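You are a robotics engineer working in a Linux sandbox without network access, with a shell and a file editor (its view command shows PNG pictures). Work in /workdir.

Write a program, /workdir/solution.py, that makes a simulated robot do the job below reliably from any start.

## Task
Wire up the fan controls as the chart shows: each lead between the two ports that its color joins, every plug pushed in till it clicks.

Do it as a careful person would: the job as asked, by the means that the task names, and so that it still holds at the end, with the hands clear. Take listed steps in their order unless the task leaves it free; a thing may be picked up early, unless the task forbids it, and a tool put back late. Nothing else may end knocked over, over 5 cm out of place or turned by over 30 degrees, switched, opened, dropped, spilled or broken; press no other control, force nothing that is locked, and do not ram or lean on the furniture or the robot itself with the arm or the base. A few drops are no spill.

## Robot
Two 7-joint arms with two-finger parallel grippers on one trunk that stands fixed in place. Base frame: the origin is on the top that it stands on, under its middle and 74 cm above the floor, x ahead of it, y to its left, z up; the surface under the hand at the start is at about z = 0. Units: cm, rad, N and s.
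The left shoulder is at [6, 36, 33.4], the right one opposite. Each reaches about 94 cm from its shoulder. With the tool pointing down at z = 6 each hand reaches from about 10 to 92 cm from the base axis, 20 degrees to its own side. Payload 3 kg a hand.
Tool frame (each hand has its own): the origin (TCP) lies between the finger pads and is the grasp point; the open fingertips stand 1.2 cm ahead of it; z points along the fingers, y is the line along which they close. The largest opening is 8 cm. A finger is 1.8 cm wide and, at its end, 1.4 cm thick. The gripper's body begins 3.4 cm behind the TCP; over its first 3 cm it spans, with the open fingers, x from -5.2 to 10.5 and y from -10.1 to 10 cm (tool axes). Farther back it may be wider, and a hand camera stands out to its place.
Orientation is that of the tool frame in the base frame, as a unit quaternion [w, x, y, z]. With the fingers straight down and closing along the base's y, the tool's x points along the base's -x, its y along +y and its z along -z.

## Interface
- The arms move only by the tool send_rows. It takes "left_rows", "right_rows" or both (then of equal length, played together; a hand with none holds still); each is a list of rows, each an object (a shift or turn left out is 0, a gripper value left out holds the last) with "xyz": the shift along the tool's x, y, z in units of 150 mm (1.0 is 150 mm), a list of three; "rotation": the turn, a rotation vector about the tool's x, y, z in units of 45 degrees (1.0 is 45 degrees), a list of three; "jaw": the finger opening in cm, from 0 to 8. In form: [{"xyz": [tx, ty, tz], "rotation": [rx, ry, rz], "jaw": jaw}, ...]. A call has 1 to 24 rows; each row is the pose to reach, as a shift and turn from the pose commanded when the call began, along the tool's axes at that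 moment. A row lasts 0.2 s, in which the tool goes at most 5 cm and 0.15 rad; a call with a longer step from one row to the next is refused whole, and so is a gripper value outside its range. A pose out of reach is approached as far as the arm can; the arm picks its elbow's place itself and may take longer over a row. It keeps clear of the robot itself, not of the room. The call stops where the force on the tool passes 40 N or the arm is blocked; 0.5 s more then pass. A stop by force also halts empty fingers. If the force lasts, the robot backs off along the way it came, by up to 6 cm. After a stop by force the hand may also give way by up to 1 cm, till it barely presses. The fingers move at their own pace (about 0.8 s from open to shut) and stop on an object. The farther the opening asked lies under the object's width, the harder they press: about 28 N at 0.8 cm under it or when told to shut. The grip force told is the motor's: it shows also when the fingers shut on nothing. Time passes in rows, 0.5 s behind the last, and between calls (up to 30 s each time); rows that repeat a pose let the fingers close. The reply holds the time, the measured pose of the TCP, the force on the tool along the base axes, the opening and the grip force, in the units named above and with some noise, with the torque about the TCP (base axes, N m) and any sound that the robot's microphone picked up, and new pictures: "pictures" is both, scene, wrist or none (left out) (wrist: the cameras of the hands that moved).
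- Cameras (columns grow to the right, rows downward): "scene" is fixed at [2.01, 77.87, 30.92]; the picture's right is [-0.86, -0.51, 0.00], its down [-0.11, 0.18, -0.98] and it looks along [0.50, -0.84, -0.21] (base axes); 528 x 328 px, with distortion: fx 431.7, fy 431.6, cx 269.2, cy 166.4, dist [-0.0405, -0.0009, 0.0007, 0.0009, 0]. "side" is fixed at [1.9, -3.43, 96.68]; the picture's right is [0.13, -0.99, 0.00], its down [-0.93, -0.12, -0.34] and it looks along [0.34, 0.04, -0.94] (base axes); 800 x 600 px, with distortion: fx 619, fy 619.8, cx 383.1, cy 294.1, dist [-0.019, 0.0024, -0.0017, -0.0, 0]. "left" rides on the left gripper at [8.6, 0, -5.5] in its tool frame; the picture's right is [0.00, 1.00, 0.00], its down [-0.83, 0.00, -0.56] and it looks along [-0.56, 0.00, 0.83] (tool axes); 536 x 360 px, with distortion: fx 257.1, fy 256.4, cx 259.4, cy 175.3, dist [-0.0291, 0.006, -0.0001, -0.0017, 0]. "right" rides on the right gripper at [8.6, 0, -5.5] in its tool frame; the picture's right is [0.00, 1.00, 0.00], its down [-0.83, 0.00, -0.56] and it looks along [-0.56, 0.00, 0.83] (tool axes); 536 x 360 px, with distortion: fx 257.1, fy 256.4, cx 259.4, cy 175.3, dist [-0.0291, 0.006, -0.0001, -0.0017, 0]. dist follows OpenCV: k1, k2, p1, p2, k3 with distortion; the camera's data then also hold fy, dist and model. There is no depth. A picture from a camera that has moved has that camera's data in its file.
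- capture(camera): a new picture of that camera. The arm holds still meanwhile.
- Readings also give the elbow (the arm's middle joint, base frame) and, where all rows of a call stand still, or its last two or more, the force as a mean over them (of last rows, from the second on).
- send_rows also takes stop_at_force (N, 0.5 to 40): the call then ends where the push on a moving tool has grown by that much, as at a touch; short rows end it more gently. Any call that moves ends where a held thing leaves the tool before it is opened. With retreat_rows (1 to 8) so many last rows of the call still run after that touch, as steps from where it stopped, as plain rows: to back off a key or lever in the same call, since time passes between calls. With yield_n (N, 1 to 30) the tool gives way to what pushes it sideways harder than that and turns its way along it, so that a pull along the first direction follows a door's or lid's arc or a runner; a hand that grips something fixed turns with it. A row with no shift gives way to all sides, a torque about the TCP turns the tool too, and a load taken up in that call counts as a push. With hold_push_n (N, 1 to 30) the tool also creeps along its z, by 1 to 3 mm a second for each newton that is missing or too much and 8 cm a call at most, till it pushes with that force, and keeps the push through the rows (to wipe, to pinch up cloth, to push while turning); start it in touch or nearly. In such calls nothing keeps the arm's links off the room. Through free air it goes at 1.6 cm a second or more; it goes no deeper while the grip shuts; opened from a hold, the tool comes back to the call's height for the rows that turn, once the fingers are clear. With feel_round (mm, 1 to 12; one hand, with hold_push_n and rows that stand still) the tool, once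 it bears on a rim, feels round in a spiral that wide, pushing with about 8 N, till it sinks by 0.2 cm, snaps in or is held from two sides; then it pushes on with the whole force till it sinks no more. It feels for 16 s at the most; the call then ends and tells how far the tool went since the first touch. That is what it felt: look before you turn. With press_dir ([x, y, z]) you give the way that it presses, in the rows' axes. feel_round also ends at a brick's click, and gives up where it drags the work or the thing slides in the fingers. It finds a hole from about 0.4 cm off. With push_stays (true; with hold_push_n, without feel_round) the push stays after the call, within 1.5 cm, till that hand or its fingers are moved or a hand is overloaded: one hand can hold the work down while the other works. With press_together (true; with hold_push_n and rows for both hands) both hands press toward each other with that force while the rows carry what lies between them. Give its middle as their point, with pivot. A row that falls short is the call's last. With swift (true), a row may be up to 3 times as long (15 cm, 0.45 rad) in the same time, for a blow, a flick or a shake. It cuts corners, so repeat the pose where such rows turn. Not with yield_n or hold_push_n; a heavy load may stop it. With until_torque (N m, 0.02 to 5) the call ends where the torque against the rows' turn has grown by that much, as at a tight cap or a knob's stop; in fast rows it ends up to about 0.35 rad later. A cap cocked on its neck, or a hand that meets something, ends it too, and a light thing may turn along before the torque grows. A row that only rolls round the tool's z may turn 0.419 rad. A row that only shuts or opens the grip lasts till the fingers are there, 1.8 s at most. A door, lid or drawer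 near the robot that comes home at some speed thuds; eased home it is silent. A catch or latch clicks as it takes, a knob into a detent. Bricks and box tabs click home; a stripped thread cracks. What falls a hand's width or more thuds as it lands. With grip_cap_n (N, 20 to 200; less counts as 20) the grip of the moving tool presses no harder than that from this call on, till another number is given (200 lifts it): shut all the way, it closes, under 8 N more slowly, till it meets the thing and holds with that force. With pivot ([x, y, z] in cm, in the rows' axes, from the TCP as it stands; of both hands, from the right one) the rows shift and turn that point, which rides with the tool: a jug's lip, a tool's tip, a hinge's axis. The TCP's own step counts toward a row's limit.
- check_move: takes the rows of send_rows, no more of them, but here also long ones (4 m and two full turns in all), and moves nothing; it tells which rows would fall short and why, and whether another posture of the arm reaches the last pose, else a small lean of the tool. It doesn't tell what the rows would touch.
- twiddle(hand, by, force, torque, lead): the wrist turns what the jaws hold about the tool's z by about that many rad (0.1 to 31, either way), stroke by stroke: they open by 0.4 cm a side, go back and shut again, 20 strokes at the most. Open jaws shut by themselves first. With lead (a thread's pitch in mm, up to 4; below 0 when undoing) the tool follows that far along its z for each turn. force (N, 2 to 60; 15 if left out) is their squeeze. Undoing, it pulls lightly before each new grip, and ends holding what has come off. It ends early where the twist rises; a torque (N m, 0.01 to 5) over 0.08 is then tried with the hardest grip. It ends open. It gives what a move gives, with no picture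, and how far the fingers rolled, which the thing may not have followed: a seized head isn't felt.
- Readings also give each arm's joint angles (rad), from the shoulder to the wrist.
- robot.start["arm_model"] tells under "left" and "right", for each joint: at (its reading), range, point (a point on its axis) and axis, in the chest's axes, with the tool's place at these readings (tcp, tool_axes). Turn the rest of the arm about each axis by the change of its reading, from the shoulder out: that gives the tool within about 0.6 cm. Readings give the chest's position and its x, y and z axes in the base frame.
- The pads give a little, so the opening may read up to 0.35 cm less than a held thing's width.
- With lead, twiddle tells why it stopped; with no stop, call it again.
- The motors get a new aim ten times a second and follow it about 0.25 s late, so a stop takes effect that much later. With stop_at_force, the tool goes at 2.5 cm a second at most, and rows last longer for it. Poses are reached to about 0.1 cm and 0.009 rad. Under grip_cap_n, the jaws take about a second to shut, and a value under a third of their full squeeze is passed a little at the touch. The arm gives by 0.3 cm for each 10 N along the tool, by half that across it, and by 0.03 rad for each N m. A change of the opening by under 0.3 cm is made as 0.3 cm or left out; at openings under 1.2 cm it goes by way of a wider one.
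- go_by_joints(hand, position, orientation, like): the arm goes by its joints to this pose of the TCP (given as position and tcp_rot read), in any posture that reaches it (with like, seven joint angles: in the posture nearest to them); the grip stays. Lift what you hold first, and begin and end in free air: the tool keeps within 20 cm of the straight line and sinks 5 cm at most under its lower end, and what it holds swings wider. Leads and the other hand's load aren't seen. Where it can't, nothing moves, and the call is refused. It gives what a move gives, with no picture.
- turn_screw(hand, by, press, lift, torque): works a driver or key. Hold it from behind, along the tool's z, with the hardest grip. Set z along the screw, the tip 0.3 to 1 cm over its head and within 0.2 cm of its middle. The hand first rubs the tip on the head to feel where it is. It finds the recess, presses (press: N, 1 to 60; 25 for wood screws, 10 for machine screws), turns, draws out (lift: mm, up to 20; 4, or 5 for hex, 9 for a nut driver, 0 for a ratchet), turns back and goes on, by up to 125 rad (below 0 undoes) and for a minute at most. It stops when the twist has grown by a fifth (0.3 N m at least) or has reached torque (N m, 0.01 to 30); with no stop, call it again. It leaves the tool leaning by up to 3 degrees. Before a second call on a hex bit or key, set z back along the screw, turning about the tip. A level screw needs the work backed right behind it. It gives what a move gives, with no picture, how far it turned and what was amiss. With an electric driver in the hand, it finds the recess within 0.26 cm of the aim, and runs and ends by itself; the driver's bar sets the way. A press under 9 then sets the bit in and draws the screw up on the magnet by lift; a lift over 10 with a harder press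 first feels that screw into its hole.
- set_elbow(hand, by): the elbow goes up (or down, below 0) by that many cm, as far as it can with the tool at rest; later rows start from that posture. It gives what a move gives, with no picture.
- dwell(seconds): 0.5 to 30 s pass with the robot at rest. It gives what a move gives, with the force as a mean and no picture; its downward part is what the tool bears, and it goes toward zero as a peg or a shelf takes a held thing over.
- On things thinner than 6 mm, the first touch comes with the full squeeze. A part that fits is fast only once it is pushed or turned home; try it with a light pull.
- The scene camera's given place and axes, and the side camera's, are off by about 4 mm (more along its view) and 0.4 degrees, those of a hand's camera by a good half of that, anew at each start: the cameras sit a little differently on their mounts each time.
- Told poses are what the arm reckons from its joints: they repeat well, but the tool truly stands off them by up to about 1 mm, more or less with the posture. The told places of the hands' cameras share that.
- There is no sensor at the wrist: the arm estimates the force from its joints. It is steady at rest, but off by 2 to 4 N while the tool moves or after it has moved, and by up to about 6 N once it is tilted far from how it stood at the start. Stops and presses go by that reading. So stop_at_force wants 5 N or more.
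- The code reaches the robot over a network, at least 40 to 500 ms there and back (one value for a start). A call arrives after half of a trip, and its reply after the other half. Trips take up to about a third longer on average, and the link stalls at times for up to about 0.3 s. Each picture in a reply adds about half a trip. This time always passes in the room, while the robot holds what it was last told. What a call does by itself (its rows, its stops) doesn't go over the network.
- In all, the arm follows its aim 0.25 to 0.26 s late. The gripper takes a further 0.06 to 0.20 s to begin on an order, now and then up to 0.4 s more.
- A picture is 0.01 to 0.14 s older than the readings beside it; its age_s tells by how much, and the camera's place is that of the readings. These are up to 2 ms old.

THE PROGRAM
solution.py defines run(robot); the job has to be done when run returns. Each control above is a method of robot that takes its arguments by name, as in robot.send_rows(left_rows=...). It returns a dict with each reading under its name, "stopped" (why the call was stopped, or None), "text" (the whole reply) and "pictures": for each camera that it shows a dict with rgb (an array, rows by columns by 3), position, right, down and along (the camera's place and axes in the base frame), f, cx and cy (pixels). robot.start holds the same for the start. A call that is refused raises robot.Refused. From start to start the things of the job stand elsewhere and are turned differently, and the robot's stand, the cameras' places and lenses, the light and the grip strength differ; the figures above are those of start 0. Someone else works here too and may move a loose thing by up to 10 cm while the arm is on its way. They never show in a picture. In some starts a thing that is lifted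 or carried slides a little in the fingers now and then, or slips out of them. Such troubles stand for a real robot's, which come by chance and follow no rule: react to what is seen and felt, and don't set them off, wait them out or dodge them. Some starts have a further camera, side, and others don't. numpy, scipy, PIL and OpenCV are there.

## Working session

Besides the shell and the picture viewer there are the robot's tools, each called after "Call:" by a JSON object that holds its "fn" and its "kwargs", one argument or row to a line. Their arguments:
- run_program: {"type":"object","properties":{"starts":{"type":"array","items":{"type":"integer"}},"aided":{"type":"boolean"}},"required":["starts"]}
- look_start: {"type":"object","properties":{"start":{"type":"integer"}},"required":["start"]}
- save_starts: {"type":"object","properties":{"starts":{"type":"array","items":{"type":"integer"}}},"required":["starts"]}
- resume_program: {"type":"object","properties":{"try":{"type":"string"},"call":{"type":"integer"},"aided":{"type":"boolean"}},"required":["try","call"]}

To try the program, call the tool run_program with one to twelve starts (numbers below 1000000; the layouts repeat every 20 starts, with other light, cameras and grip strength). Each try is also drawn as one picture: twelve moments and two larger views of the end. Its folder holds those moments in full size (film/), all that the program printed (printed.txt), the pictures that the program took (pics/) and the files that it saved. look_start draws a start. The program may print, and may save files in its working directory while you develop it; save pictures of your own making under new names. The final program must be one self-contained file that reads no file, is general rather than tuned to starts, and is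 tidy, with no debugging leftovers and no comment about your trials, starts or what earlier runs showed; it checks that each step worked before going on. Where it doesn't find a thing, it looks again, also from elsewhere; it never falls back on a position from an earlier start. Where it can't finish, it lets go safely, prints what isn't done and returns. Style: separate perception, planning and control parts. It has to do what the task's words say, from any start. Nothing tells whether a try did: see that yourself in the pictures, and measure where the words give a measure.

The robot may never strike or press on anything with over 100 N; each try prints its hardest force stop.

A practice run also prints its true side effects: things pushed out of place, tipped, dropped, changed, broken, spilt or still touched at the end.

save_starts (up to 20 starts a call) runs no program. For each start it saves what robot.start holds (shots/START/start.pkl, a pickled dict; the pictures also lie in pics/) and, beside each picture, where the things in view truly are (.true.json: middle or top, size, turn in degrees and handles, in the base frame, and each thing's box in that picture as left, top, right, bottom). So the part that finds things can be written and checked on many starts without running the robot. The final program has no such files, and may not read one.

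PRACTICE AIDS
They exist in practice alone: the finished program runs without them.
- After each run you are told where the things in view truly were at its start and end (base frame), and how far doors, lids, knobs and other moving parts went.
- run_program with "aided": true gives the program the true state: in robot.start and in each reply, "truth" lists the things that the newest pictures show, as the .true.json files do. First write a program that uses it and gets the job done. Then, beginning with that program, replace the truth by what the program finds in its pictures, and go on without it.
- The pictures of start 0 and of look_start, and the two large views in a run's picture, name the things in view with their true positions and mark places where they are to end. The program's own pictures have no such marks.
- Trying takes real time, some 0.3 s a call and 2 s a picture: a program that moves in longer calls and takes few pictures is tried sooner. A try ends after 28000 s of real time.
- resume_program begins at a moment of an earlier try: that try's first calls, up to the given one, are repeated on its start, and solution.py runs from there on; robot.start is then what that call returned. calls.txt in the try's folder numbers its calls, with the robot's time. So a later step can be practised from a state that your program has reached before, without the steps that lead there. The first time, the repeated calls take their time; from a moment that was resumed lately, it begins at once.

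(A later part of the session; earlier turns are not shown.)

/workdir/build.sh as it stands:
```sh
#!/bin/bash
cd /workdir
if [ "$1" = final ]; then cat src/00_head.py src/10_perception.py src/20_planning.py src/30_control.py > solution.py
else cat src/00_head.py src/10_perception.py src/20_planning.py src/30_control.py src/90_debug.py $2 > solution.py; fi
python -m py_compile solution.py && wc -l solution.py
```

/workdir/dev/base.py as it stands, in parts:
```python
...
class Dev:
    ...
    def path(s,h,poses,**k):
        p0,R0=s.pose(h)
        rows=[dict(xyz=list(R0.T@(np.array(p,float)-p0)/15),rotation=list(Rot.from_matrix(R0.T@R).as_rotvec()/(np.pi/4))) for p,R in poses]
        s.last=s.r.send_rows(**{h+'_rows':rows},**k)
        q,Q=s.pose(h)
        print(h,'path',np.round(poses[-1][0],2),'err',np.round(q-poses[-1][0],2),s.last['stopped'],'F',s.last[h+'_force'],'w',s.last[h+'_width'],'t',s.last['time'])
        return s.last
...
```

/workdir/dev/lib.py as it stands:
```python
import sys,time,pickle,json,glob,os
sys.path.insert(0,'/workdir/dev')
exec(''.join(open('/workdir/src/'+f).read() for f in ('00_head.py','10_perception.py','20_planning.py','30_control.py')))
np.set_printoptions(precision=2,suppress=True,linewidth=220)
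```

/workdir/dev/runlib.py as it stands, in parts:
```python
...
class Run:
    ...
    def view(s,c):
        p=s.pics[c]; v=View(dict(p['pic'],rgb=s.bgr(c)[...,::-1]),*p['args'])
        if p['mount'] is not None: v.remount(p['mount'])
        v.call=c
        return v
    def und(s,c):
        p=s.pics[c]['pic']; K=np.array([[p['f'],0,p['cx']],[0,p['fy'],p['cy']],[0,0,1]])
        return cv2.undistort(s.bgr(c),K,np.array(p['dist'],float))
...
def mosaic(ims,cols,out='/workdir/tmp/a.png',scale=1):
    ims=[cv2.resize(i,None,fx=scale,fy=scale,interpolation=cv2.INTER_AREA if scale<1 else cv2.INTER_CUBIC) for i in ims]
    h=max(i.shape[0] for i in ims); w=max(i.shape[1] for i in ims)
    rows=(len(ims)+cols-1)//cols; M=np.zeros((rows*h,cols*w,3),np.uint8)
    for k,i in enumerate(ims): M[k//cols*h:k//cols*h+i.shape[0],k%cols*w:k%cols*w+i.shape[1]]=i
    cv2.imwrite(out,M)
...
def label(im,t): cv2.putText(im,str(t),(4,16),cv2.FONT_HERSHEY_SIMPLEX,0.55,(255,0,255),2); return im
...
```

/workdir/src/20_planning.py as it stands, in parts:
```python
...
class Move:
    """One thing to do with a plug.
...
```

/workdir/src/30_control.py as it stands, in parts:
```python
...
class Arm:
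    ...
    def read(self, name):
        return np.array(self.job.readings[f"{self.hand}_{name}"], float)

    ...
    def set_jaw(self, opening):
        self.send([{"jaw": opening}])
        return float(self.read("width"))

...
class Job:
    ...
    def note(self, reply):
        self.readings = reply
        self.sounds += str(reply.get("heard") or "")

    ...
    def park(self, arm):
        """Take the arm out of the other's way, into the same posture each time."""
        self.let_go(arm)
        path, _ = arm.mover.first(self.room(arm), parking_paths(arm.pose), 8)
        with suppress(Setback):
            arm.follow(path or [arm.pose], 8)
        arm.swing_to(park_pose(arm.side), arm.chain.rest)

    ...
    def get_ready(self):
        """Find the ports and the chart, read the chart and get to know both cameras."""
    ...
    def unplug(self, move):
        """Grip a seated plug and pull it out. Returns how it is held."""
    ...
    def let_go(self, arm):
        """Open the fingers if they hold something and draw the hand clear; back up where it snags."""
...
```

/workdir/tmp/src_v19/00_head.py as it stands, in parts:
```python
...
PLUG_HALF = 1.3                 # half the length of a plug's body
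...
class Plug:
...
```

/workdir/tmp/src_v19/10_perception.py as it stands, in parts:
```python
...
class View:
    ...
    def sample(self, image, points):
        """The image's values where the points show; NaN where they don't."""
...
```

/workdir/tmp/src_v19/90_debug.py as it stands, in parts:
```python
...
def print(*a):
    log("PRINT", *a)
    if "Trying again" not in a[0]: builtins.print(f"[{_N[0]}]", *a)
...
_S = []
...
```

Call:
{"fn": "run_program", "kwargs": {
  "starts": [40,41,42,44,48,49,50,51,53,54,55,59]
}}

```text
start 40: the program ran to its end; ended at 1274 s after 580 calls; force stops 0; side effects: none; picture: runs/027_start40/film.png
truly, at the start (base frame, cm): blue lead middle [34.1, 5.0, 0.3]; blue plug middle [35.3, 23.1, 0.6], turned 176.0 degrees; blue plug middle [33.0, -13.2, 0.6], turned -3.0 degrees; green lead middle [38.2, -1.2, 0.3]; green plug middle [37.4, 16.9, 0.6], turned -178.0 degrees; green plug middle [39.0, -19.4, 0.6], turned 3.0 degrees; red lead middle [43.5, 7.6, 0.3]; red plug middle [45.1, 25.7, 0.6], turned 174.0 degrees; red plug middle [42.0, -10.5, 0.6], turned -4.0 degrees; yellow lead middle [44.5, 0.3, 0.3]; yellow plug middle [45.1, 18.4, 0.6], turned 177.0 degrees; yellow plug middle [44.1, -17.9, 0.6], turned -1.0 degrees; black lead middle [53.2, 0.5, 0.4]; black plug middle [48.8, 17.9, 0.6], turned -169.0 degrees; black plug middle [57.7, -16.8, 0.7], turned 1.0 degrees; wiring chart middle [63.4, 10.6, 13.3], turned -92.0 degrees
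truly, at the end (base frame, cm): blue lead middle [20.1, 2.0, 9.2]; blue plug middle [26.0, 7.5, 4.8], turned -162.0 degrees; blue plug middle [26.0, -0.5, 4.8], turned -25.0 degrees; green lead middle [32.1, -16.0, 7.2]; green plug middle [38.8, -26.5, 4.7], turned -142.0 degrees; green plug middle [26.0, -10.5, 4.7], turned -14.0 degrees; red lead middle [20.8, 22.0, 10.7]; red plug middle [26.0, 26.5, 4.7], turned 168.0 degrees; red plug middle [26.0, 17.5, 4.7], turned -90.0 degrees; yellow lead middle [21.0, -21.4, 6.7]; yellow plug middle [26.0, -24.5, 4.7], turned -153.0 degrees; yellow plug middle [26.0, -15.5, 4.7], turned 119.0 degrees; black lead middle [21.9, 4.4, 10.2]; black plug middle [26.0, 12.5, 4.8], turned -109.0 degrees; black plug middle [26.0, -5.5, 4.7], turned -45.0 degrees
[580] All five leads are plugged in.
real 2081 s, cpu 121 s

start 41: the program ran to its end; ended at 1629 s after 662 calls; force stops 0; side effects: none; picture: runs/027_start41/film.png
truly, at the start (base frame, cm): blue lead middle [40.0, -6.1, 0.3]; blue plug middle [34.6, 11.1, 0.6], turned -168.0 degrees; blue plug middle [46.2, -23.1, 0.6], turned 18.0 degrees; green lead middle [36.8, 8.8, 0.3]; green plug middle [34.6, 26.9, 0.6], turned -173.0 degrees; green plug middle [39.2, -9.2, 0.7], turned -3.0 degrees; red lead middle [41.2, -0.4, 0.4]; red plug middle [42.5, 17.7, 0.6], turned 176.0 degrees; red plug middle [40.6, -18.6, 0.6], turned -4.0 degrees; yellow lead middle [42.4, 5.7, 0.4]; yellow plug middle [39.9, 23.6, 0.6], turned -178.0 degrees; yellow plug middle [44.9, -12.2, 0.6], turned 4.0 degrees; black lead middle [52.4, -9.7, 0.4]; black plug middle [49.0, 8.1, 0.7], turned 10.0 degrees; black plug middle [55.3, -27.4, 0.6], turned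 -177.0 degrees; wiring chart middle [62.3, 4.7, 13.3], turned -88.0 degrees
truly, at the end (base frame, cm): blue lead middle [20.2, 3.2, 9.9]; blue plug middle [26.0, 7.5, 4.7], turned -175.0 degrees; blue plug middle [26.0, -0.5, 4.7], turned -33.0 degrees; green lead middle [29.7, -19.2, 12.1]; green plug middle [38.8, -26.5, 4.7], turned 173.0 degrees; green plug middle [26.0, -10.5, 4.7], turned 43.0 degrees; red lead middle [21.9, 24.1, 12.2]; red plug middle [26.0, 26.5, 4.7], turned -113.0 degrees; red plug middle [26.0, 17.5, 4.7], turned -59.0 degrees; yellow lead middle [21.1, -20.9, 6.2]; yellow plug middle [26.0, -24.5, 4.7], turned -158.0 degrees; yellow plug middle [26.0, -15.5, 4.7], turned 116.0 degrees; black lead middle [25.3, 4.9, 9.2]; black plug middle [26.0, 12.5, 4.7], turned -8.0 degrees; black plug middle [26.0, -5.5, 4.7], turned -61.0 degrees
[662] All five leads are plugged in.
real 2516 s, cpu 160 s

start 42: the program ran to its end; ended at 1403 s after 613 calls; force stops 0; side effects: none; picture: runs/027_start42/film.png
truly, at the start (base frame, cm): blue lead middle [34.3, -2.7, 0.3]; blue plug middle [34.7, 15.5, 0.6], turned 178.0 degrees; blue plug middle [34.1, -20.8, 0.6], turned 0.0 degrees; green lead middle [38.8, -4.5, 0.3]; green plug middle [39.3, 13.7, 0.6], turned 178.0 degrees; green plug middle [38.4, -22.6, 0.6], turned -1.0 degrees; red lead middle [42.5, -4.0, 0.3]; red plug middle [42.6, 14.2, 0.6], turned 179.0 degrees; red plug middle [42.6, -22.2, 0.6], turned 1.0 degrees; yellow lead middle [45.0, 2.6, 0.3]; yellow plug middle [45.4, 20.8, 0.6], turned 178.0 degrees; yellow plug middle [44.7, -15.6, 0.6], turned 0.0 degrees; black lead middle [52.1, -6.5, 0.4]; black plug middle [48.4, 11.2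, 0.7], turned 12.0 degrees; black plug middle [55.3, -24.2, 0.6], turned -176.0 degrees; wiring chart middle [63.1, 4.2, 13.3], turned -91.0 degrees
truly, at the end (base frame, cm): blue lead middle [20.7, -2.7, 10.4]; blue plug middle [26.0, 2.5, 4.7], turned -157.0 degrees; blue plug middle [26.0, -5.5, 4.7], turned -26.0 degrees; green lead middle [32.1, -21.0, 7.0]; green plug middle [38.8, -31.5, 4.7], turned -141.0 degrees; green plug middle [26.0, -15.5, 4.7], turned -16.0 degrees; red lead middle [22.3, 16.0, 12.9]; red plug middle [26.0, 12.5, 4.7], turned 129.0 degrees; red plug middle [26.0, 21.5, 4.7], turned 38.0 degrees; yellow lead middle [20.7, -25.9, 7.9]; yellow plug middle [26.0, -29.5, 4.7], turned -86.0 degrees; yellow plug middle [26.0, -20.5, 4.7], turned 22.0 degrees; black lead middle [24.0, -2.7, 10.2]; black plug middle [26.1, 7.5, 4.8], turned -51.0 degrees; black plug middle [26.0, -10.5, 4.7], turned 129.0 degrees
[613] All five leads are plugged in.
real 2122 s, cpu 148 s

start 44: the program ran to its end; ended at 1221 s after 484 calls; force stops 0; side effects: none; picture: runs/027_start44/film.png
truly, at the start (base frame, cm): blue lead middle [33.4, 1.0, 0.3]; blue plug middle [32.6, 19.1, 0.6], turned -178.0 degrees; blue plug middle [34.3, -17.2, 0.6], turned 3.0 degrees; green lead middle [37.4, -0.9, 0.3]; green plug middle [38.0, 17.3, 0.7], turned -175.0 degrees; green plug middle [37.2, -19.0, 0.6], turned -1.0 degrees; red lead middle [38.7, 6.5, 0.3]; red plug middle [36.8, 24.5, 0.6], turned -175.0 degrees; red plug middle [40.9, -11.6, 0.6], turned 7.0 degrees; yellow lead middle [46.5, -8.5, 0.3]; yellow plug middle [46.0, 9.7, 0.6], turned -179.0 degrees; yellow plug middle [47.3, -26.6, 0.6], turned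 3.0 degrees; black lead middle [48.5, 6.5, 0.3]; black plug middle [48.8, 24.7, 0.6], turned 179.0 degrees; black plug middle [48.3, -11.7, 0.6], turned 0.0 degrees; wiring chart middle [62.9, 6.8, 13.3], turned -93.0 degrees
truly, at the end (base frame, cm): blue lead middle [20.9, 6.2, 10.3]; blue plug middle [26.0, -0.5, 4.8], turned 164.0 degrees; blue plug middle [26.0, 7.5, 4.7], turned 14.0 degrees; green lead middle [31.7, -16.2, 7.1]; green plug middle [26.0, -10.5, 4.7], turned -155.0 degrees; green plug middle [38.8, -26.5, 4.7], turned 40.0 degrees; red lead middle [21.8, 24.1, 12.3]; red plug middle [25.9, 26.5, 4.7], turned -150.0 degrees; red plug middle [26.0, 17.5, 4.7], turned -16.0 degrees; yellow lead middle [20.5, -20.0, 7.1]; yellow plug middle [26.0, -15.5, 4.7], turned -109.0 degrees; yellow plug middle [26.0, -24.5, 4.7], turned 39.0 degrees; black lead middle [22.7, 2.4, 11.7]; black plug middle [26.0, 12.5, 4.8], turned -8.0 degrees; black plug middle [26.1, -5.5, 4.8], turned -175.0 degrees
[484] All five leads are plugged in.
real 1917 s, cpu 150 s

start 48: the program ran to its end; ended at 1192 s after 493 calls; force stops 0; side effects: none; picture: runs/027_start48/film.png
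truly, at the start (base frame, cm): blue lead middle [34.9, 3.3, 0.3]; blue plug middle [34.8, 21.5, 0.6], turned 180.0 degrees; blue plug middle [35.0, -14.9, 0.6], turned 1.0 degrees; green lead middle [38.5, 3.8, 0.3]; green plug middle [38.5, 22.0, 0.6], turned 180.0 degrees; green plug middle [38.6, -14.4, 0.6], turned 1.0 degrees; red lead middle [42.5, 1.0, 0.3]; red plug middle [42.6, 19.2, 0.6], turned 179.0 degrees; red plug middle [42.6, -17.2, 0.6], turned 1.0 degrees; yellow lead middle [47.4, -6.3, 0.3]; yellow plug middle [45.8, 11.8, 0.6], turned -175.0 degrees; yellow plug middle [49.2, -24.4, 0.6], turned 6.0 degrees; black lead middle [51.6, -5.7, 0.3]; black plug middle [50.2, 12.4, 0.6], turned -176.0 degrees; black plug middle [53.3, -23.8, 0.6], turned 6.0 degrees; wiring chart middle [63.2, 8.8, 13.3], turned -92.0 degrees
truly, at the end (base frame, cm): blue lead middle [21.3, 2.3, 12.1]; blue plug middle [26.0, 7.5, 4.7], turned -159.0 degrees; blue plug middle [26.0, -0.5, 4.8], turned -24.0 degrees; green lead middle [32.2, -16.1, 7.2]; green plug middle [38.8, -26.5, 4.8], turned -136.0 degrees; green plug middle [26.0, -10.5, 4.7], turned -21.0 degrees; red lead middle [21.2, 23.2, 11.6]; red plug middle [26.0, 26.5, 4.8], turned -146.0 degrees; red plug middle [26.0, 17.5, 4.7], turned -4.0 degrees; yellow lead middle [20.5, -21.1, 7.2]; yellow plug middle [25.9, -15.5, 4.7], turned -94.0 degrees; yellow plug middle [26.0, -24.5, 4.7], turned 39.0 degrees; black lead middle [22.3, 3.3, 11.6]; black plug middle [26.0, 12.5, 4.7], turned -155.0 degrees; black plug middle [26.1, -5.5, 4.8], turned -26.0 degrees
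[493] All five leads are plugged in.
real 1848 s, cpu 152 s

start 49: the program ran to its end; ended at 1273 s after 500 calls; force stops 0; side effects: none; picture: runs/027_start49/film.png
truly, at the start (base frame, cm): blue lead middle [34.8, 0.8, 0.3]; blue plug middle [35.2, 19.0, 0.6], turned 0.0 degrees; blue plug middle [34.5, -17.3, 0.6], turned 178.0 degrees; green lead middle [38.6, 1.3, 0.3]; green plug middle [40.6, 19.3, 0.6], turned 168.0 degrees; green plug middle [38.4, -16.8, 0.6], turned 1.0 degrees; red lead middle [39.0, 9.0, 0.8]; red plug middle [35.4, 26.3, 0.8], turned -164.0 degrees; red plug middle [42.3, -8.4, 0.6], turned 0.0 degrees; yellow lead middle [45.7, 7.5, 0.3]; yellow plug middle [46.0, 25.7, 0.6], turned 179.0 degrees; yellow plug middle [45.7, -10.7, 0.6], turned 0.0 degrees; black lead middle [49.3, 2.9, 0.3]; black plug middle [49.6, 21.0, 0.6], turned 179.0 degrees; black plug middle [49.2, -15.3, 0.6], turned 0.0 degrees; wiring chart middle [63.0, -1.0, 13.3], turned -87.0 degrees
truly, at the end (base frame, cm): blue lead middle [20.5, 5.9, 10.0]; blue plug middle [25.9, 7.5, 4.8], turned -132.0 degrees; blue plug middle [26.0, -0.5, 4.7], turned -39.0 degrees; green lead middle [32.5, -15.6, 7.3]; green plug middle [38.8, -26.5, 4.7], turned -162.0 degrees; green plug middle [26.0, -10.5, 4.7], turned -22.0 degrees; red lead middle [21.8, 23.9, 12.2]; red plug middle [25.9, 26.5, 4.8], turned -166.0 degrees; red plug middle [26.0, 17.5, 4.7], turned -2.0 degrees; yellow lead middle [20.8, -21.3, 6.5]; yellow plug middle [26.0, -24.5, 4.7], turned -156.0 degrees; yellow plug middle [25.9, -15.5, 4.8], turned 120.0 degrees; black lead middle [21.9, 3.4, 11.4]; black plug middle [26.0, 12.5, 4.8], turned -155.0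 degrees; black plug middle [25.9, -5.5, 4.7], turned -38.0 degrees
[500] All five leads are plugged in.
real 1927 s, cpu 148 s

start 50: the program ran to its end; ended at 1275 s after 499 calls; force stops 0; side effects: none; picture: runs/027_start50/film.png
truly, at the start (base frame, cm): blue lead middle [32.4, -4.4, 0.3]; blue plug middle [33.2, 13.8, 0.6], turned 177.0 degrees; blue plug middle [31.8, -22.5, 0.6], turned -2.0 degrees; green lead middle [38.6, 0.1, 0.3]; green plug middle [38.1, 18.3, 0.6], turned -179.0 degrees; green plug middle [39.3, -18.0, 0.6], turned 2.0 degrees; red lead middle [42.5, -4.0, 0.3]; red plug middle [42.6, 14.2, 0.6], turned 179.0 degrees; red plug middle [42.6, -22.2, 0.6], turned 1.0 degrees; yellow lead middle [50.1, -15.2, 0.4]; yellow plug middle [45.0, 1.9, 0.6], turned -174.0 degrees; yellow plug middle [54.9, -32.4, 0.6], turned 4.0 degrees; black lead middle [51.5, -5.8, 0.3]; black plug middle [50.8, 12.0, 0.6], turned -164.0 degrees; black plug middle [46.7, -23.0, 0.6], turned -16.0 degrees; wiring chart middle [64.0, -3.8, 13.3], turned -90.0 degrees
truly, at the end (base frame, cm): blue lead middle [20.0, -2.9, 9.7]; blue plug middle [26.0, 2.5, 4.8], turned -150.0 degrees; blue plug middle [25.9, -5.5, 4.8], turned -42.0 degrees; green lead middle [32.8, -20.3, 7.2]; green plug middle [26.0, -15.5, 4.8], turned 174.0 degrees; green plug middle [38.8, -31.5, 4.7], turned 9.0 degrees; red lead middle [21.5, 18.4, 11.7]; red plug middle [26.1, 21.5, 4.8], turned -153.0 degrees; red plug middle [26.0, 12.5, 4.7], turned 0.0 degrees; yellow lead middle [21.0, -26.3, 6.4]; yellow plug middle [26.0, -29.5, 4.7], turned -157.0 degrees; yellow plug middle [26.0, -20.5, 4.7], turned 122.0 degrees; black lead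 middle [21.5, -1.0, 11.1]; black plug middle [25.9, 7.5, 4.9], turned -132.0 degrees; black plug middle [26.0, -10.5, 4.8], turned -15.0 degrees
[499] All five leads are plugged in.
real 1935 s, cpu 143 s

start 51: the program ran to its end; ended at 1300 s after 576 calls; force stops 0; side effects: none; picture: runs/027_start51/film.png
truly, at the start (base frame, cm): blue lead middle [34.4, 3.6, 0.3]; blue plug middle [33.4, 21.8, 0.6], turned -177.0 degrees; blue plug middle [35.6, -14.5, 0.6], turned 4.0 degrees; green lead middle [38.0, 5.2, 0.3]; green plug middle [37.5, 23.4, 0.6], turned -179.0 degrees; green plug middle [38.7, -12.9, 0.6], turned 2.0 degrees; red lead middle [42.1, 4.5, 0.3]; red plug middle [41.4, 22.7, 0.6], turned -178.0 degrees; red plug middle [43.0, -13.6, 0.6], turned 3.0 degrees; yellow lead middle [49.4, -3.4, 0.4]; yellow plug middle [45.8, 12.7, 0.6], turned 164.0 degrees; yellow plug middle [60.7, -17.0, 0.8], turned 18.0 degrees; black lead middle [50.6, 3.4, 0.4]; black plug middle [49.2, 21.5, 0.6], turned 15.0 degrees; black plug middle [50.1, -14.8, 0.7], turned -174.0 degrees; wiring chart middle [63.5, 6.7, 13.3], turned -88.0 degrees
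truly, at the end (base frame, cm): blue lead middle [21.3, 2.4, 12.0]; blue plug middle [26.0, 7.5, 4.7], turned -164.0 degrees; blue plug middle [26.0, -0.5, 4.7], turned -27.0 degrees; green lead middle [32.3, -15.8, 8.0]; green plug middle [26.0, -10.5, 4.7], turned 169.0 degrees; green plug middle [38.8, -26.5, 4.8], turned 64.0 degrees; red lead middle [21.4, 23.5, 11.7]; red plug middle [26.0, 26.5, 4.7], turned -148.0 degrees; red plug middle [26.0, 17.5, 4.8], turned -6.0 degrees; yellow lead middle [23.1, -17.5, 11.7]; yellow plug middle [26.0, -24.5, 4.7], turned -151.0 degrees; yellow plug middle [26.0, -15.5, 4.7], turned 70.0 degrees; black lead middle [22.9, 2.8, 11.7]; black plug middle [26.0, 12.5, 4.8], turned -67.0 degrees; black plug middle [26.0, -5.5, 4.8], turned -113.0 degrees
[576] All five leads are plugged in.
real 2082 s, cpu 121 s

start 53: the program ran to its end; ended at 1153 s after 453 calls; force stops 0; side effects: none; picture: runs/027_start53/film.png
truly, at the start (base frame, cm): blue lead middle [34.3, -3.1, 0.3]; blue plug middle [34.8, 15.1, 0.6], turned 178.0 degrees; blue plug middle [33.9, -21.3, 0.6], turned -1.0 degrees; green lead middle [39.0, 1.7, 0.3]; green plug middle [38.6, 19.8, 0.6], turned -179.0 degrees; green plug middle [39.5, -16.5, 0.6], turned 2.0 degrees; red lead middle [43.8, 2.3, 0.3]; red plug middle [44.1, 20.5, 0.6], turned 176.0 degrees; red plug middle [43.7, -15.8, 0.6], turned 0.0 degrees; yellow lead middle [43.2, -5.1, 0.4]; yellow plug middle [48.2, 12.2, 0.6], turned -25.0 degrees; yellow plug middle [40.8, -23.1, 0.6], turned 175.0 degrees; black lead middle [48.5, -10.1, 0.3]; black plug middle [47.9, 8.1, 0.6], turned -180.0 degrees; black plug middle [49.3, -28.2, 0.6], turned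 3.0 degrees; wiring chart middle [63.4, 7.8, 13.3], turned -92.0 degrees
truly, at the end (base frame, cm): blue lead middle [20.4, -3.1, 10.3]; blue plug middle [26.0, 2.5, 4.8], turned -162.0 degrees; blue plug middle [26.0, -5.5, 4.7], turned -96.0 degrees; green lead middle [32.2, -21.4, 6.9]; green plug middle [26.0, -15.5, 4.7], turned 161.0 degrees; green plug middle [38.8, -31.5, 4.8], turned 121.0 degrees; red lead middle [21.4, 18.3, 11.8]; red plug middle [26.0, 21.5, 4.7], turned -154.0 degrees; red plug middle [26.0, 12.5, 4.7], turned 4.0 degrees; yellow lead middle [20.3, -24.7, 8.7]; yellow plug middle [26.0, -20.5, 4.8], turned -112.0 degrees; yellow plug middle [26.0, -29.5, 4.7], turned 20.0 degrees; black lead middle [22.3, -0.8, 11.5]; black plug middle [26.1, 7.5, 4.8], turned -150.0 degrees; black plug middle [26.0, -10.5, 4.7], turned -2.0 degrees
[453] All five leads are plugged in.
real 1868 s, cpu 145 s

start 54: the program ran to its end; ended at 1252 s after 502 calls; force stops 0; side effects: none; picture: runs/027_start54/film.png
truly, at the start (base frame, cm): blue lead middle [33.5, 2.7, 0.3]; blue plug middle [34.3, 20.8, 0.6], turned 177.0 degrees; blue plug middle [32.7, -15.5, 0.6], turned -2.0 degrees; green lead middle [37.5, -12.0, 2.0]; green plug middle [22.2, -4.6, 4.0], turned 79.0 degrees; green plug middle [46.2, -26.6, 0.7], turned 15.0 degrees; red lead middle [40.9, 2.8, 0.3]; red plug middle [38.8, 20.8, 0.6], turned 7.0 degrees; red plug middle [41.4, -15.2, 0.7], turned 178.0 degrees; yellow lead middle [46.2, 2.7, 0.3]; yellow plug middle [46.5, 20.8, 0.6], turned 179.0 degrees; yellow plug middle [46.0, -15.5, 0.6], turned -1.0 degrees; black lead middle [49.7, 1.0, 0.3]; black plug middle [49.8, 19.2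, 0.6], turned 179.0 degrees; black plug middle [49.8, -17.2, 0.6], turned 1.0 degrees; wiring chart middle [62.7, 8.0, 13.3], turned -88.0 degrees
truly, at the end (base frame, cm): blue lead middle [20.2, 2.4, 7.6]; blue plug middle [26.0, 7.5, 4.7], turned -158.0 degrees; blue plug middle [26.0, -0.5, 4.8], turned -24.0 degrees; green lead middle [32.5, -15.6, 6.9]; green plug middle [26.0, -10.5, 4.7], turned 156.0 degrees; green plug middle [38.8, -26.5, 4.7], turned 29.0 degrees; red lead middle [21.6, 21.1, 12.2]; red plug middle [26.0, 17.5, 4.7], turned 151.0 degrees; red plug middle [26.0, 26.5, 4.7], turned 28.0 degrees; yellow lead middle [20.7, -21.2, 6.7]; yellow plug middle [25.9, -15.5, 4.8], turned -72.0 degrees; yellow plug middle [26.0, -24.5, 4.7], turned 30.0 degrees; black lead middle [21.5, 4.1, 11.1]; black plug middle [25.9, 12.5, 4.8], turned -132.0 degrees; black plug middle [26.0, -5.5, 4.8], turned -4.0 degrees
[502] All five leads are plugged in.
real 1978 s, cpu 144 s

start 55: the program ran to its end; ended at 1197 s after 494 calls; force stops 0; side effects: none; picture: runs/027_start55/film.png
truly, at the start (base frame, cm): blue lead middle [34.2, 3.4, 0.3]; blue plug middle [32.8, 21.5, 0.6], turned -176.0 degrees; blue plug middle [35.8, -14.7, 0.6], turned 5.0 degrees; green lead middle [38.9, 0.7, 0.3]; green plug middle [38.7, 18.9, 0.6], turned -180.0 degrees; green plug middle [39.3, -17.4, 0.6], turned 2.0 degrees; red lead middle [42.7, 8.4, 0.3]; red plug middle [42.9, 26.5, 0.6], turned 179.0 degrees; red plug middle [42.8, -9.8, 0.6], turned 0.0 degrees; yellow lead middle [49.2, -9.8, 0.3]; yellow plug middle [45.1, 7.9, 0.6], turned -167.0 degrees; yellow plug middle [53.4, -27.5, 0.6], turned 14.0 degrees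; black lead middle [50.2, 0.8, 0.3]; black plug middle [50.5, 18.9, 0.6], turned 177.0 degrees; black plug middle [49.2, -17.2, 0.7], turned -19.0 degrees; wiring chart middle [63.6, 0.7, 13.3], turned -90.0 degrees
truly, at the end (base frame, cm): blue lead middle [20.7, 5.7, 10.7]; blue plug middle [25.9, 7.5, 4.8], turned -170.0 degrees; blue plug middle [26.0, -0.5, 4.7], turned -16.0 degrees; green lead middle [32.6, -15.5, 7.5]; green plug middle [38.8, -26.5, 4.7], turned -170.0 degrees; green plug middle [26.0, -10.5, 4.7], turned -16.0 degrees; red lead middle [21.4, 23.5, 11.8]; red plug middle [26.0, 26.5, 4.8], turned -148.0 degrees; red plug middle [26.0, 17.5, 4.7], turned -9.0 degrees; yellow lead middle [20.8, -21.3, 6.9]; yellow plug middle [26.0, -24.5, 4.7], turned -141.0 degrees; yellow plug middle [26.0, -15.5, 4.7], turned 102.0 degrees; black lead middle [22.3, 2.6, 11.6]; black plug middle [26.0, 12.5, 4.7], turned 46.0 degrees; black plug middle [26.0, -5.5, 4.8], turned 121.0 degrees
[494] All five leads are plugged in.
real 1910 s, cpu 141 s

start 59: the program ran to its end; ended at 1224 s after 488 calls; force stops 0; side effects: none; picture: runs/027_start59/film.png
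truly, at the start (base frame, cm): blue lead middle [33.5, -5.4, 0.3]; blue plug middle [34.2, 12.8, 0.6], turned 177.0 degrees; blue plug middle [32.8, -23.5, 0.6], turned -2.0 degrees; green lead middle [38.7, -10.0, 0.3]; green plug middle [35.3, 7.9, 0.6], turned 15.0 degrees; green plug middle [40.5, -28.0, 0.6], turned -176.0 degrees; red lead middle [43.1, -9.0, 0.5]; red plug middle [42.9, 9.2, 0.7], turned -174.0 degrees; red plug middle [42.8, -27.2, 0.6], turned 1.0 degrees; yellow lead middle [44.0, -1.9, 0.3]; yellow plug middle [39.4, 15.5, 0.6], turned -166.0 degrees; yellow plug middle [44.5, -19.4, 0.6], turned -14.0 degrees; black lead middle [48.8, -1.5, 0.3]; black plug middle [49.6, 16.6, 0.6], turned 177.0 degrees; black plug middle [48.1, -19.7, 0.6], turned -2.0 degrees; wiring chart middle [63.4, -6.4, 13.3], turned -88.0 degrees
truly, at the end (base frame, cm): blue lead middle [21.1, -3.9, 10.9]; blue plug middle [26.0, -2.5, 4.7], turned -171.0 degrees; blue plug middle [26.0, -10.5, 4.7], turned -19.0 degrees; green lead middle [31.6, -26.8, 7.0]; green plug middle [38.8, -36.5, 4.7], turned -112.0 degrees; green plug middle [26.0, -20.5, 4.7], turned -10.0 degrees; red lead middle [22.0, 11.1, 12.5]; red plug middle [26.0, 16.5, 4.7], turned 177.0 degrees; red plug middle [26.1, 7.5, 4.7], turned -10.0 degrees; yellow lead middle [20.5, -30.1, 6.8]; yellow plug middle [26.0, -34.5, 4.7], turned -154.0 degrees; yellow plug middle [26.0, -25.5, 4.7], turned 86.0 degrees; black lead middle [21.6, -5.9, 10.8]; black plug middle [26.0, 2.5, 4.7], turned -133.0 degrees; black plug middle [26.0, -15.5, 4.7], turned -5.0 degrees
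[488] All five leads are plugged in.
real 1956 s, cpu 152 s
```

```bash
cd /workdir; python tmp/sum.py 027 40 41 42 44 48 49 50 51 53 54 55 59; cat > tmp/chart.py <<'E'
import sys,re,glob,numpy as np
for f in sorted(glob.glob(f'/workdir/runs/{sys.argv[1]}_start*/dbg.txt')):
    c=[list(map(float,m)) for m in re.findall(r'SURVEY.*chart \[ ?(\S+) +(\S+?) *\] (\S+)',open(f).read())]
    c=np.array(c); print(f.split('/')[-2], 'chart moved %.1f cm %.1f deg'%(np.linalg.norm(c[-1,:2]-c[0,:2]), c[-1,2]-c[0,2]))
E
python tmp/chart.py 027
```

```text
027_start40 |38R blu(35,23,87)>3!|81R blu(46,-5,-14)>4!|118R red(45,26,84)>0!|161L red(44,9,-23)>1!|201R yel(45,19,87)>8!|246R yel(41,-9,33)>7!|283L gre(39,-20,-87)>6!|328R gre(42,8,30)>9!|368R bla(49,18,102)>free|477L bla(39,13,-111)>2!|523L bla(39,-1,-42)>push|539L bla(41,2,-17)>5!
027_start41 |38R yel(40,23,93)>8!|81R yel(44,-10,29)>7!|120R gre(35,27,98)>9!|163R gre(36,-2,66)>drag|181R gre(42,-2,43)>6!|218L red(40,-19,-91)>1!|263L red(42,36,7)>0!|301R blu(35,11,104)>3!|345L blu(40,-10,-30)>4!|385R bla(49,8,100)>free|499L bla(39,10,-129)>2!|545L bla(31,5,-130)>drag <plug is no longer where it was>|557L bla(26,13,-180)>RE2 pop!|602L bla(32,5,-125)>drag|620L bla(40,5,-101)>5!
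027_start42 |38R blu(35,15,90)>3!|80R blu(47,-10,-20)>4!|118L red(43,-22,-89)>0!|164L red(44,4,178)>drag|181L red(40,6,3)>1!|219L yel(45,20,89)>push|234R yel(41,20,104)>8!|278R yel(42,-15,41)>7!|315L gre(38,-23,-92)>6!|362R gre(42,3,30)>9!|402R bla(48,11,102)>free|510L bla(50,-2,-33)>5!|554L bla(39,3,42)>push|570R bla(40,3,42)>2!
027_start44 |38L red(41,-11,-83)>1!|81L red(42,36,16)>0!|117L blu(34,-17,-87)>drag|135R blu(32,22,79)>4!|180R blu(44,16,10)>3!|218L yel(47,-27,-87)>8!|262R yel(42,-5,41)>7!|304R gre(38,22,88)>6!|348R gre(42,7,36)>9!|386R bla(49,25,89)>push|401R bla(41,24,106)>2!|444R bla(42,-6,-21)>5!
027_start48 |38R blu(35,21,91)>3!|81L blu(44,-10,-30)>4!|118L red(43,-17,-89)>1!|161R red(41,35,10)>0!|201R bla(53,-23,100)>2 <plug is no longer where it was>|215L yel(49,-24,-85)>8!|261R yel(41,-9,36)>7!|300L gre(38,-14,-89)>6!|345R gre(42,8,30)>9!|384R bla(50,12,94)>push M1|413R bla(42,10,123)>2!|454R bla(42,-4,-12)>5!
027_start49  M1 M1|52L red(42,-8,-90)>1!|95R red(42,35,16)>0!|138L blu(34,-17,-92)>4!|181R blu(46,14,25)>3!|222R yel(46,26,90)>8!|266R yel(41,-9,35)>7!|304L gre(38,-17,-90)>6!|348R gre(41,8,30)>9!|388R bla(49,-15,-89)>push|403R bla(49,21,90)>push|418R bla(41,20,115)>2!|460R bla(42,-4,-15)>5!
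027_start50 |38R blu(33,14,89)>3!|83L blu(44,-15,-28)>4!|123L red(43,-22,-89)>1!|167L red(41,30,10)>0x!|210R yel(45,2,97)>8!|256R yel(41,-14,32)>7!|295R gre(38,18,93)>6!|340R gre(42,2,30)>9!|379R bla(47,-23,-111)>push|394L bla(44,-22,-120)>drag|414L bla(41,-19,-133)>5!|456R bla(42,5,24)>2!
027_start51 |38R blu(34,22,95)>3!|82R blu(45,-7,-16)>4!|119L red(43,-13,-89)>1!|162R red(42,35,10)>0!|205R bla(49,22,104)>push|220R bla(42,19,130)>2!|265R bla(43,-4,-10)>5!|303R yel(45,13,84)>free|405L yel(42,-1,-63)>8!|451R yel(40,-9,35)>7!|492R gre(38,23,92)>6!|536R gre(42,8,13)>9!
027_start53 |38R blu(35,15,90)>3!|81R blu(48,-11,-4)>4!|118L yel(41,-23,-94)>8!|165R yel(40,-8,37)>7!|203R gre(39,20,92)>6!|246R gre(43,4,21)>9!|284L red(44,-16,-90)>1!|329L red(41,30,13)>0!|368L bla(49,-28,-88)>5!|412R bla(43,5,25)>2!
027_start54 |38R blu(34,21,89)>3!|81L blu(43,-9,-25)>4!|120L red(42,-15,-92)>0!|163L red(41,8,-27)>1!|201L yel(46,-16,-92)>push|216L yel(42,-15,-99)>8!|258R yel(41,-9,37)>7!|299R gre(19,-5,151)>6!|344R gre(41,7,31)>9!|382L bla(50,-17,-90)>drag|402L bla(42,-17,-92)>5!|445R bla(42,10,24)>2x!
027_start55 |38L blu(36,-15,-87)>4!|82R blu(43,16,26)>3!|121L red(43,-10,-90)>1!|165R red(41,35,11)>0!|206R yel(45,8,102)>push|221R yel(41,6,120)>8!|265R yel(41,-9,33)>7!|303L gre(39,-18,-90)>6!|349R gre(42,8,31)>9!|389R bla(52,19,87)>drag|409R bla(41,16,92)>2!|454R bla(42,-4,-16)>5!
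027_start59 |38L blu(33,-24,-93)>4!|82L blu(45,4,20)>3!|120R red(43,9,94)>0!|164R red(44,-2,162)>drag|183R red(41,-2,-14)>1!|222R yel(40,15,107)>8!|264R yel(42,-16,35)>7!|303L gre(41,-29,-85)>6!|347R gre(42,-2,30)>9!|386R bla(48,-20,-94)>push|401L bla(42,-19,-106)>5!|447R bla(42,0,25)>2!
027_start40 chart moved 2.0 cm 4.0 deg
027_start41 chart moved 1.4 cm 4.2 deg
027_start42 chart moved 1.3 cm 4.3 deg
027_start44 chart moved 0.0 cm 0.1 deg
027_start48 chart moved 0.0 cm 0.0 deg
027_start49 chart moved 0.1 cm -0.1 deg
027_start50 chart moved 0.0 cm 0.3 deg
027_start51 chart moved 0.6 cm 1.4 deg
027_start53 chart moved 0.0 cm -0.1 deg
027_start54 chart moved 0.0 cm -0.2 deg
027_start55 chart moved 0.1 cm 0.4 deg
027_start59 chart moved 0.1 cm 0.3 deg
```

View /workdir/runs/027_start41/film.png

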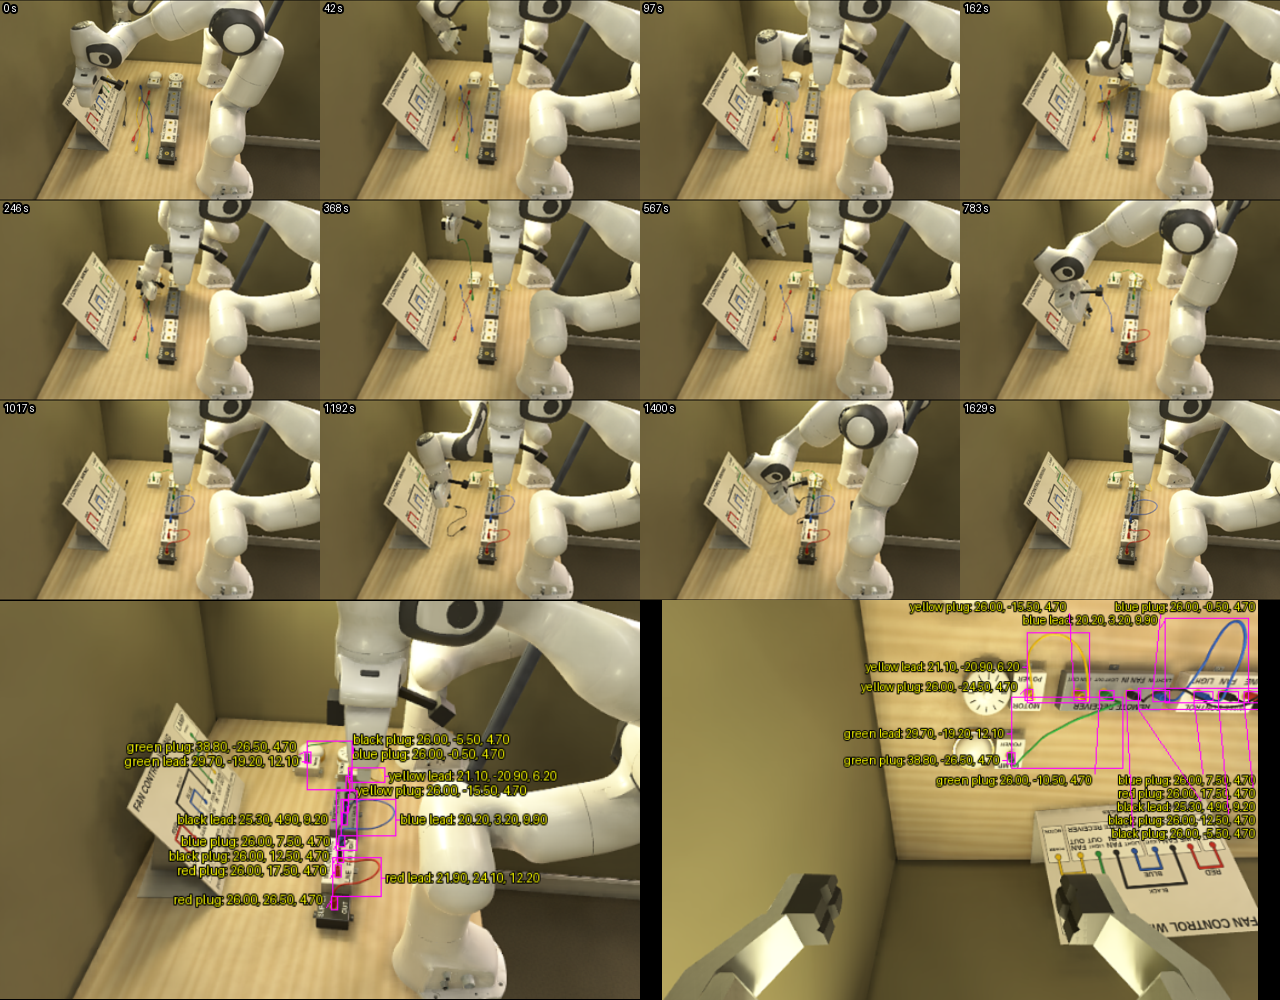

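```bash
cd /workdir; tail -14 runs/027_start50/dbg.txt | cut -c1-250; cd dev; cat > labels.py <<'E'
from runlib import *
names={}
for d in sorted(glob.glob('/workdir/runs/02[57]_start*')):
    n=int(d.split('start')[1])
    if n!=39: names[n%20]=os.path.basename(d)
rows=[]
for lay in sorted(names)[int(sys.argv[1]):int(sys.argv[2])]:
    r=Run(names[lay]); st=r.states[min(r.states)]; P=st['ports']
    s=0.08; ys=np.arange(P[0,1]+4,P[8,1]-4,-s); xs=np.arange(P[0,0]+4,P[0,0]-4,-s)
    pts=np.dstack([*np.meshgrid(xs,ys,indexing='ij'),np.full((len(xs),len(ys)),3.2)])
    best=np.zeros(pts.shape,np.float32); bd=np.full(pts.shape[:2],1e9)
    for c in [c for c in sorted(r.pics) if c<=min(r.states)]:
        v=r.view(c); im=v.sample(r.und(c).astype(np.float32),pts); d=np.linalg.norm(pts-v.origin,axis=-1); d[np.isnan(im[...,0])]=1e9
        m=d<bd; best[m]=im[m]; bd[m]=d[m]
    rows.append(label(np.clip(best,0,255).astype(np.uint8).copy(),lay))
mosaic(rows,2)
E
python labels.py 0 20
```

```text
[446]    press True at [ 26.97 -10.57] grip 36.0: 1.14/1 1.00/1 0.88/2 0.76/5 0.69/7 0.60/10 0.48/13 0.40/13 0.20/13 0.15/13 0.15/8
[456] SURVEY left t=1181 cpu 2.8 filled [0, 1, 3, 4, 5, 6, 7, 8, 9] chart [54.61 -3.37] -0.3 views [452, 454, 456]
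[456]     black [41.99  5.24  0.35] yaw 24 dip -1 m 0.71
[456]     seated: []
[456] MOVE cpu 1.4 right cost -5.6 black [41.99  5.24  0.35] yaw 24 dip -1 m 0.71 -> port 2 seat end [ 26.05 -10.5    7.  ] mate None
[460]    refind black [41.92  5.29  0.65] yaw 24 dip -0 m 0.66 
[462]    refind black [41.87  5.29  0.65] yaw 24 dip 0 m 0.66 
[470]    hole [25.96  7.52] shift [0.07 0.05]
[472]    hold [-0.36 -0.01  1.  ] th 75 m 0.72 prior [-0.36  0.98] 72 w 1.15 yl [ 0. 72.] 
[485]    heard snap stopped 
[487]    press True at [26.84  7.56] grip 36.2: 1.19/-1 1.03/-1 0.88/-0 0.83/3 0.74/4 0.65/6 0.60/9 0.54/13 0.46/16 0.31/16 0.14/16 0.12/18 0.12/8
[497] SURVEY right t=1269 cpu 0.3 filled [0, 1, 2, 3, 4, 5, 6, 7, 8, 9] chart [54.44 -3.7 ] 0.0 views [493, 495, 497]
[497]     seated: []
[499] PRINT All five leads are plugged in.
```

View /workdir/tmp/a.png

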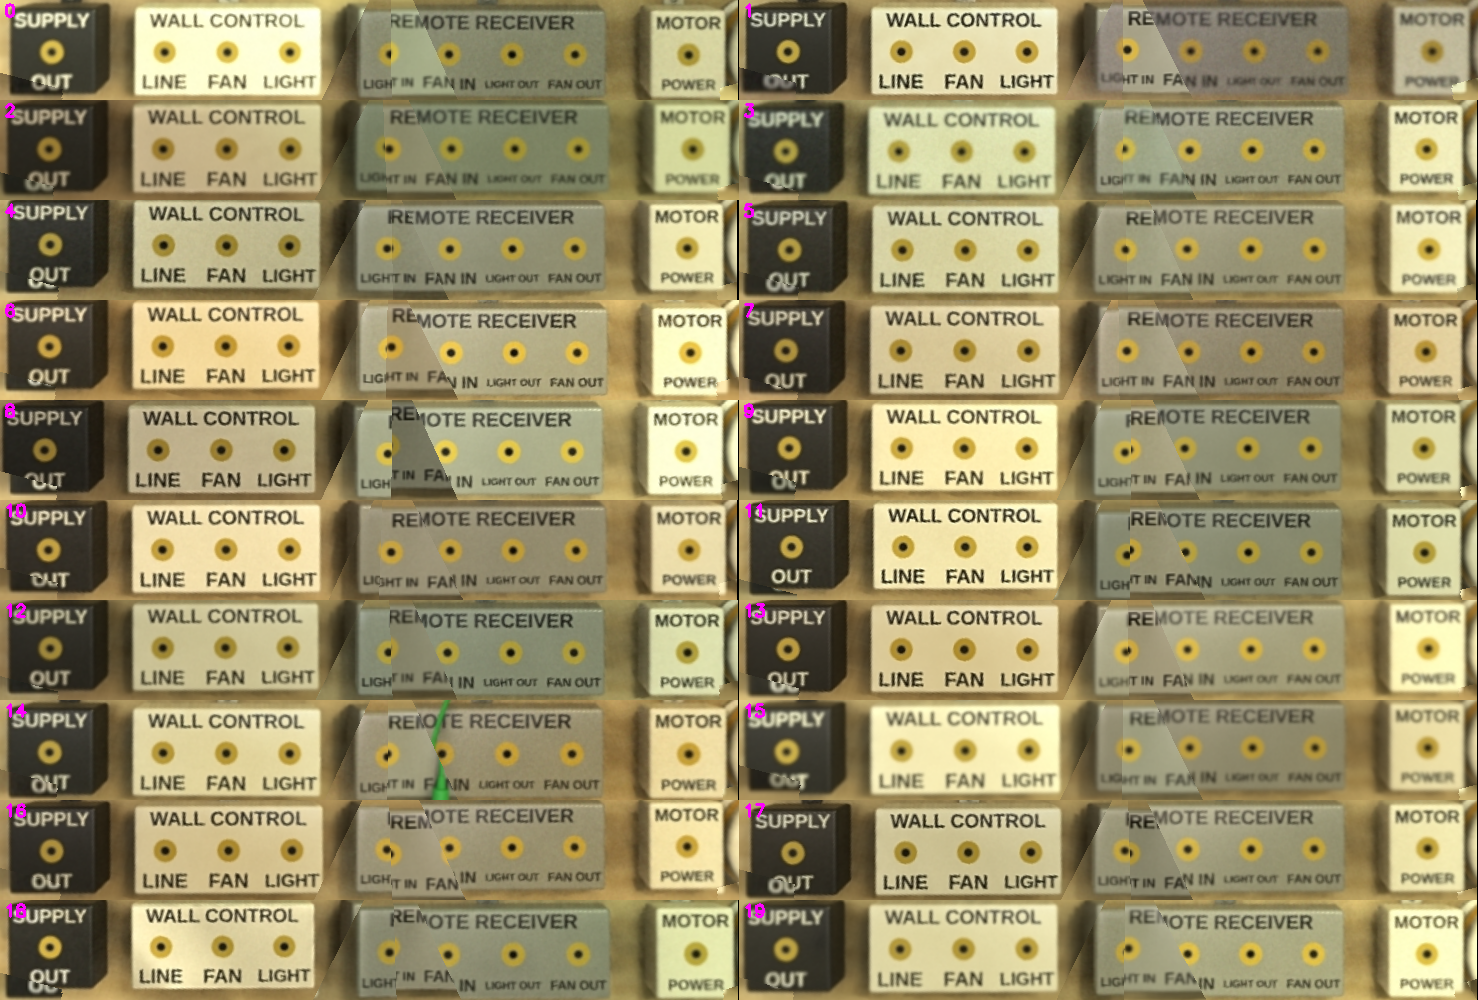

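```bash
cd /workdir; grep -h "seated:" runs/02[2-5]_start*/dbg.txt | grep -o "\[[-0-9., ]*\], [0-9]*)" | python -c "
import sys,re,collections
c=collections.Counter()
for l in sys.stdin:
    v=re.findall(r'-?[\d.]+',l); c[(float(v[2]),int(v[3]))]+=1
for z in sorted({k[0] for k in c}): print(z,sorted((k[1],n) for k,n in c.items() if k[0]==z))
"; grep -c pop runs/02[2-7]_start*/dbg.txt | grep -v ":0"; grep -n "" runs/027_start50/calls.txt | sed -n 484,492p
```

```text
4.7 [(0, 42), (1, 107), (2, 50)]
4.8 [(0, 4), (1, 25), (2, 22), (3, 18), (4, 3)]
runs/024_start1/dbg.txt:1
runs/025_start29/dbg.txt:2
runs/025_start38/dbg.txt:1
runs/027_start41/dbg.txt:1
484:484 1237.7 s send_rows
485:485 1238.9 s send_rows
486:486 1240.0 s send_rows
487:487 1241.1 s send_rows
488:488 1243.0 s send_rows
489:489 1254.3 s send_rows
490:490 1255.8 s send_rows
491:491 1259.3 s go_by_joints
492:492 1263.2 s send_rows
```

```bash
cd /workdir/dev; python mkresume.py 027_start50:456 > ../tmp/resume.py; cd ..; cat >> tmp/resume.py <<'E'
def _show(j, what):
    j.robot.capture(camera="scene"); a = [t for t in _T[0] if t["name"] == "black plug"]
    j.robot.capture(camera="right"); a += [t for t in _T[0] if t["name"] == "black plug"]
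    builtins.print(what, [(t["centre"], t.get("tilt")) for t in a if t["centre"][1] > 0][:1])
def _work(j):
    keep = dict(j.robot.dwell(seconds=0.5))
    j.get_ready(); j.note(keep); j.arm = arm = j.arms["right"]; j.scene.filled.add(2)
    _show(j, "held"); arm.set_jaw(2.4); _show(j, "opened"); j.let_go(arm); _show(j, "left"); j.park(arm); j.robot.dwell(seconds=10); _show(j, "later")
    port = j.scene.ports[2]; j.sounds = ""; _S.append(0.0)
    j.unplug(Move("reseat", 0, Plug("black", port + PLUG_HALF * Z, -Z), 2, mate=j.scene.ports[5]))
    builtins.print("pull", j.sounds, " ".join(f"{h:.2f}/{f:.0f}" for h, f in _S[1:]))
Job.work = _work
E
./build.sh x tmp/resume.py
```

```text
2137 solution.py027_start50 456
```

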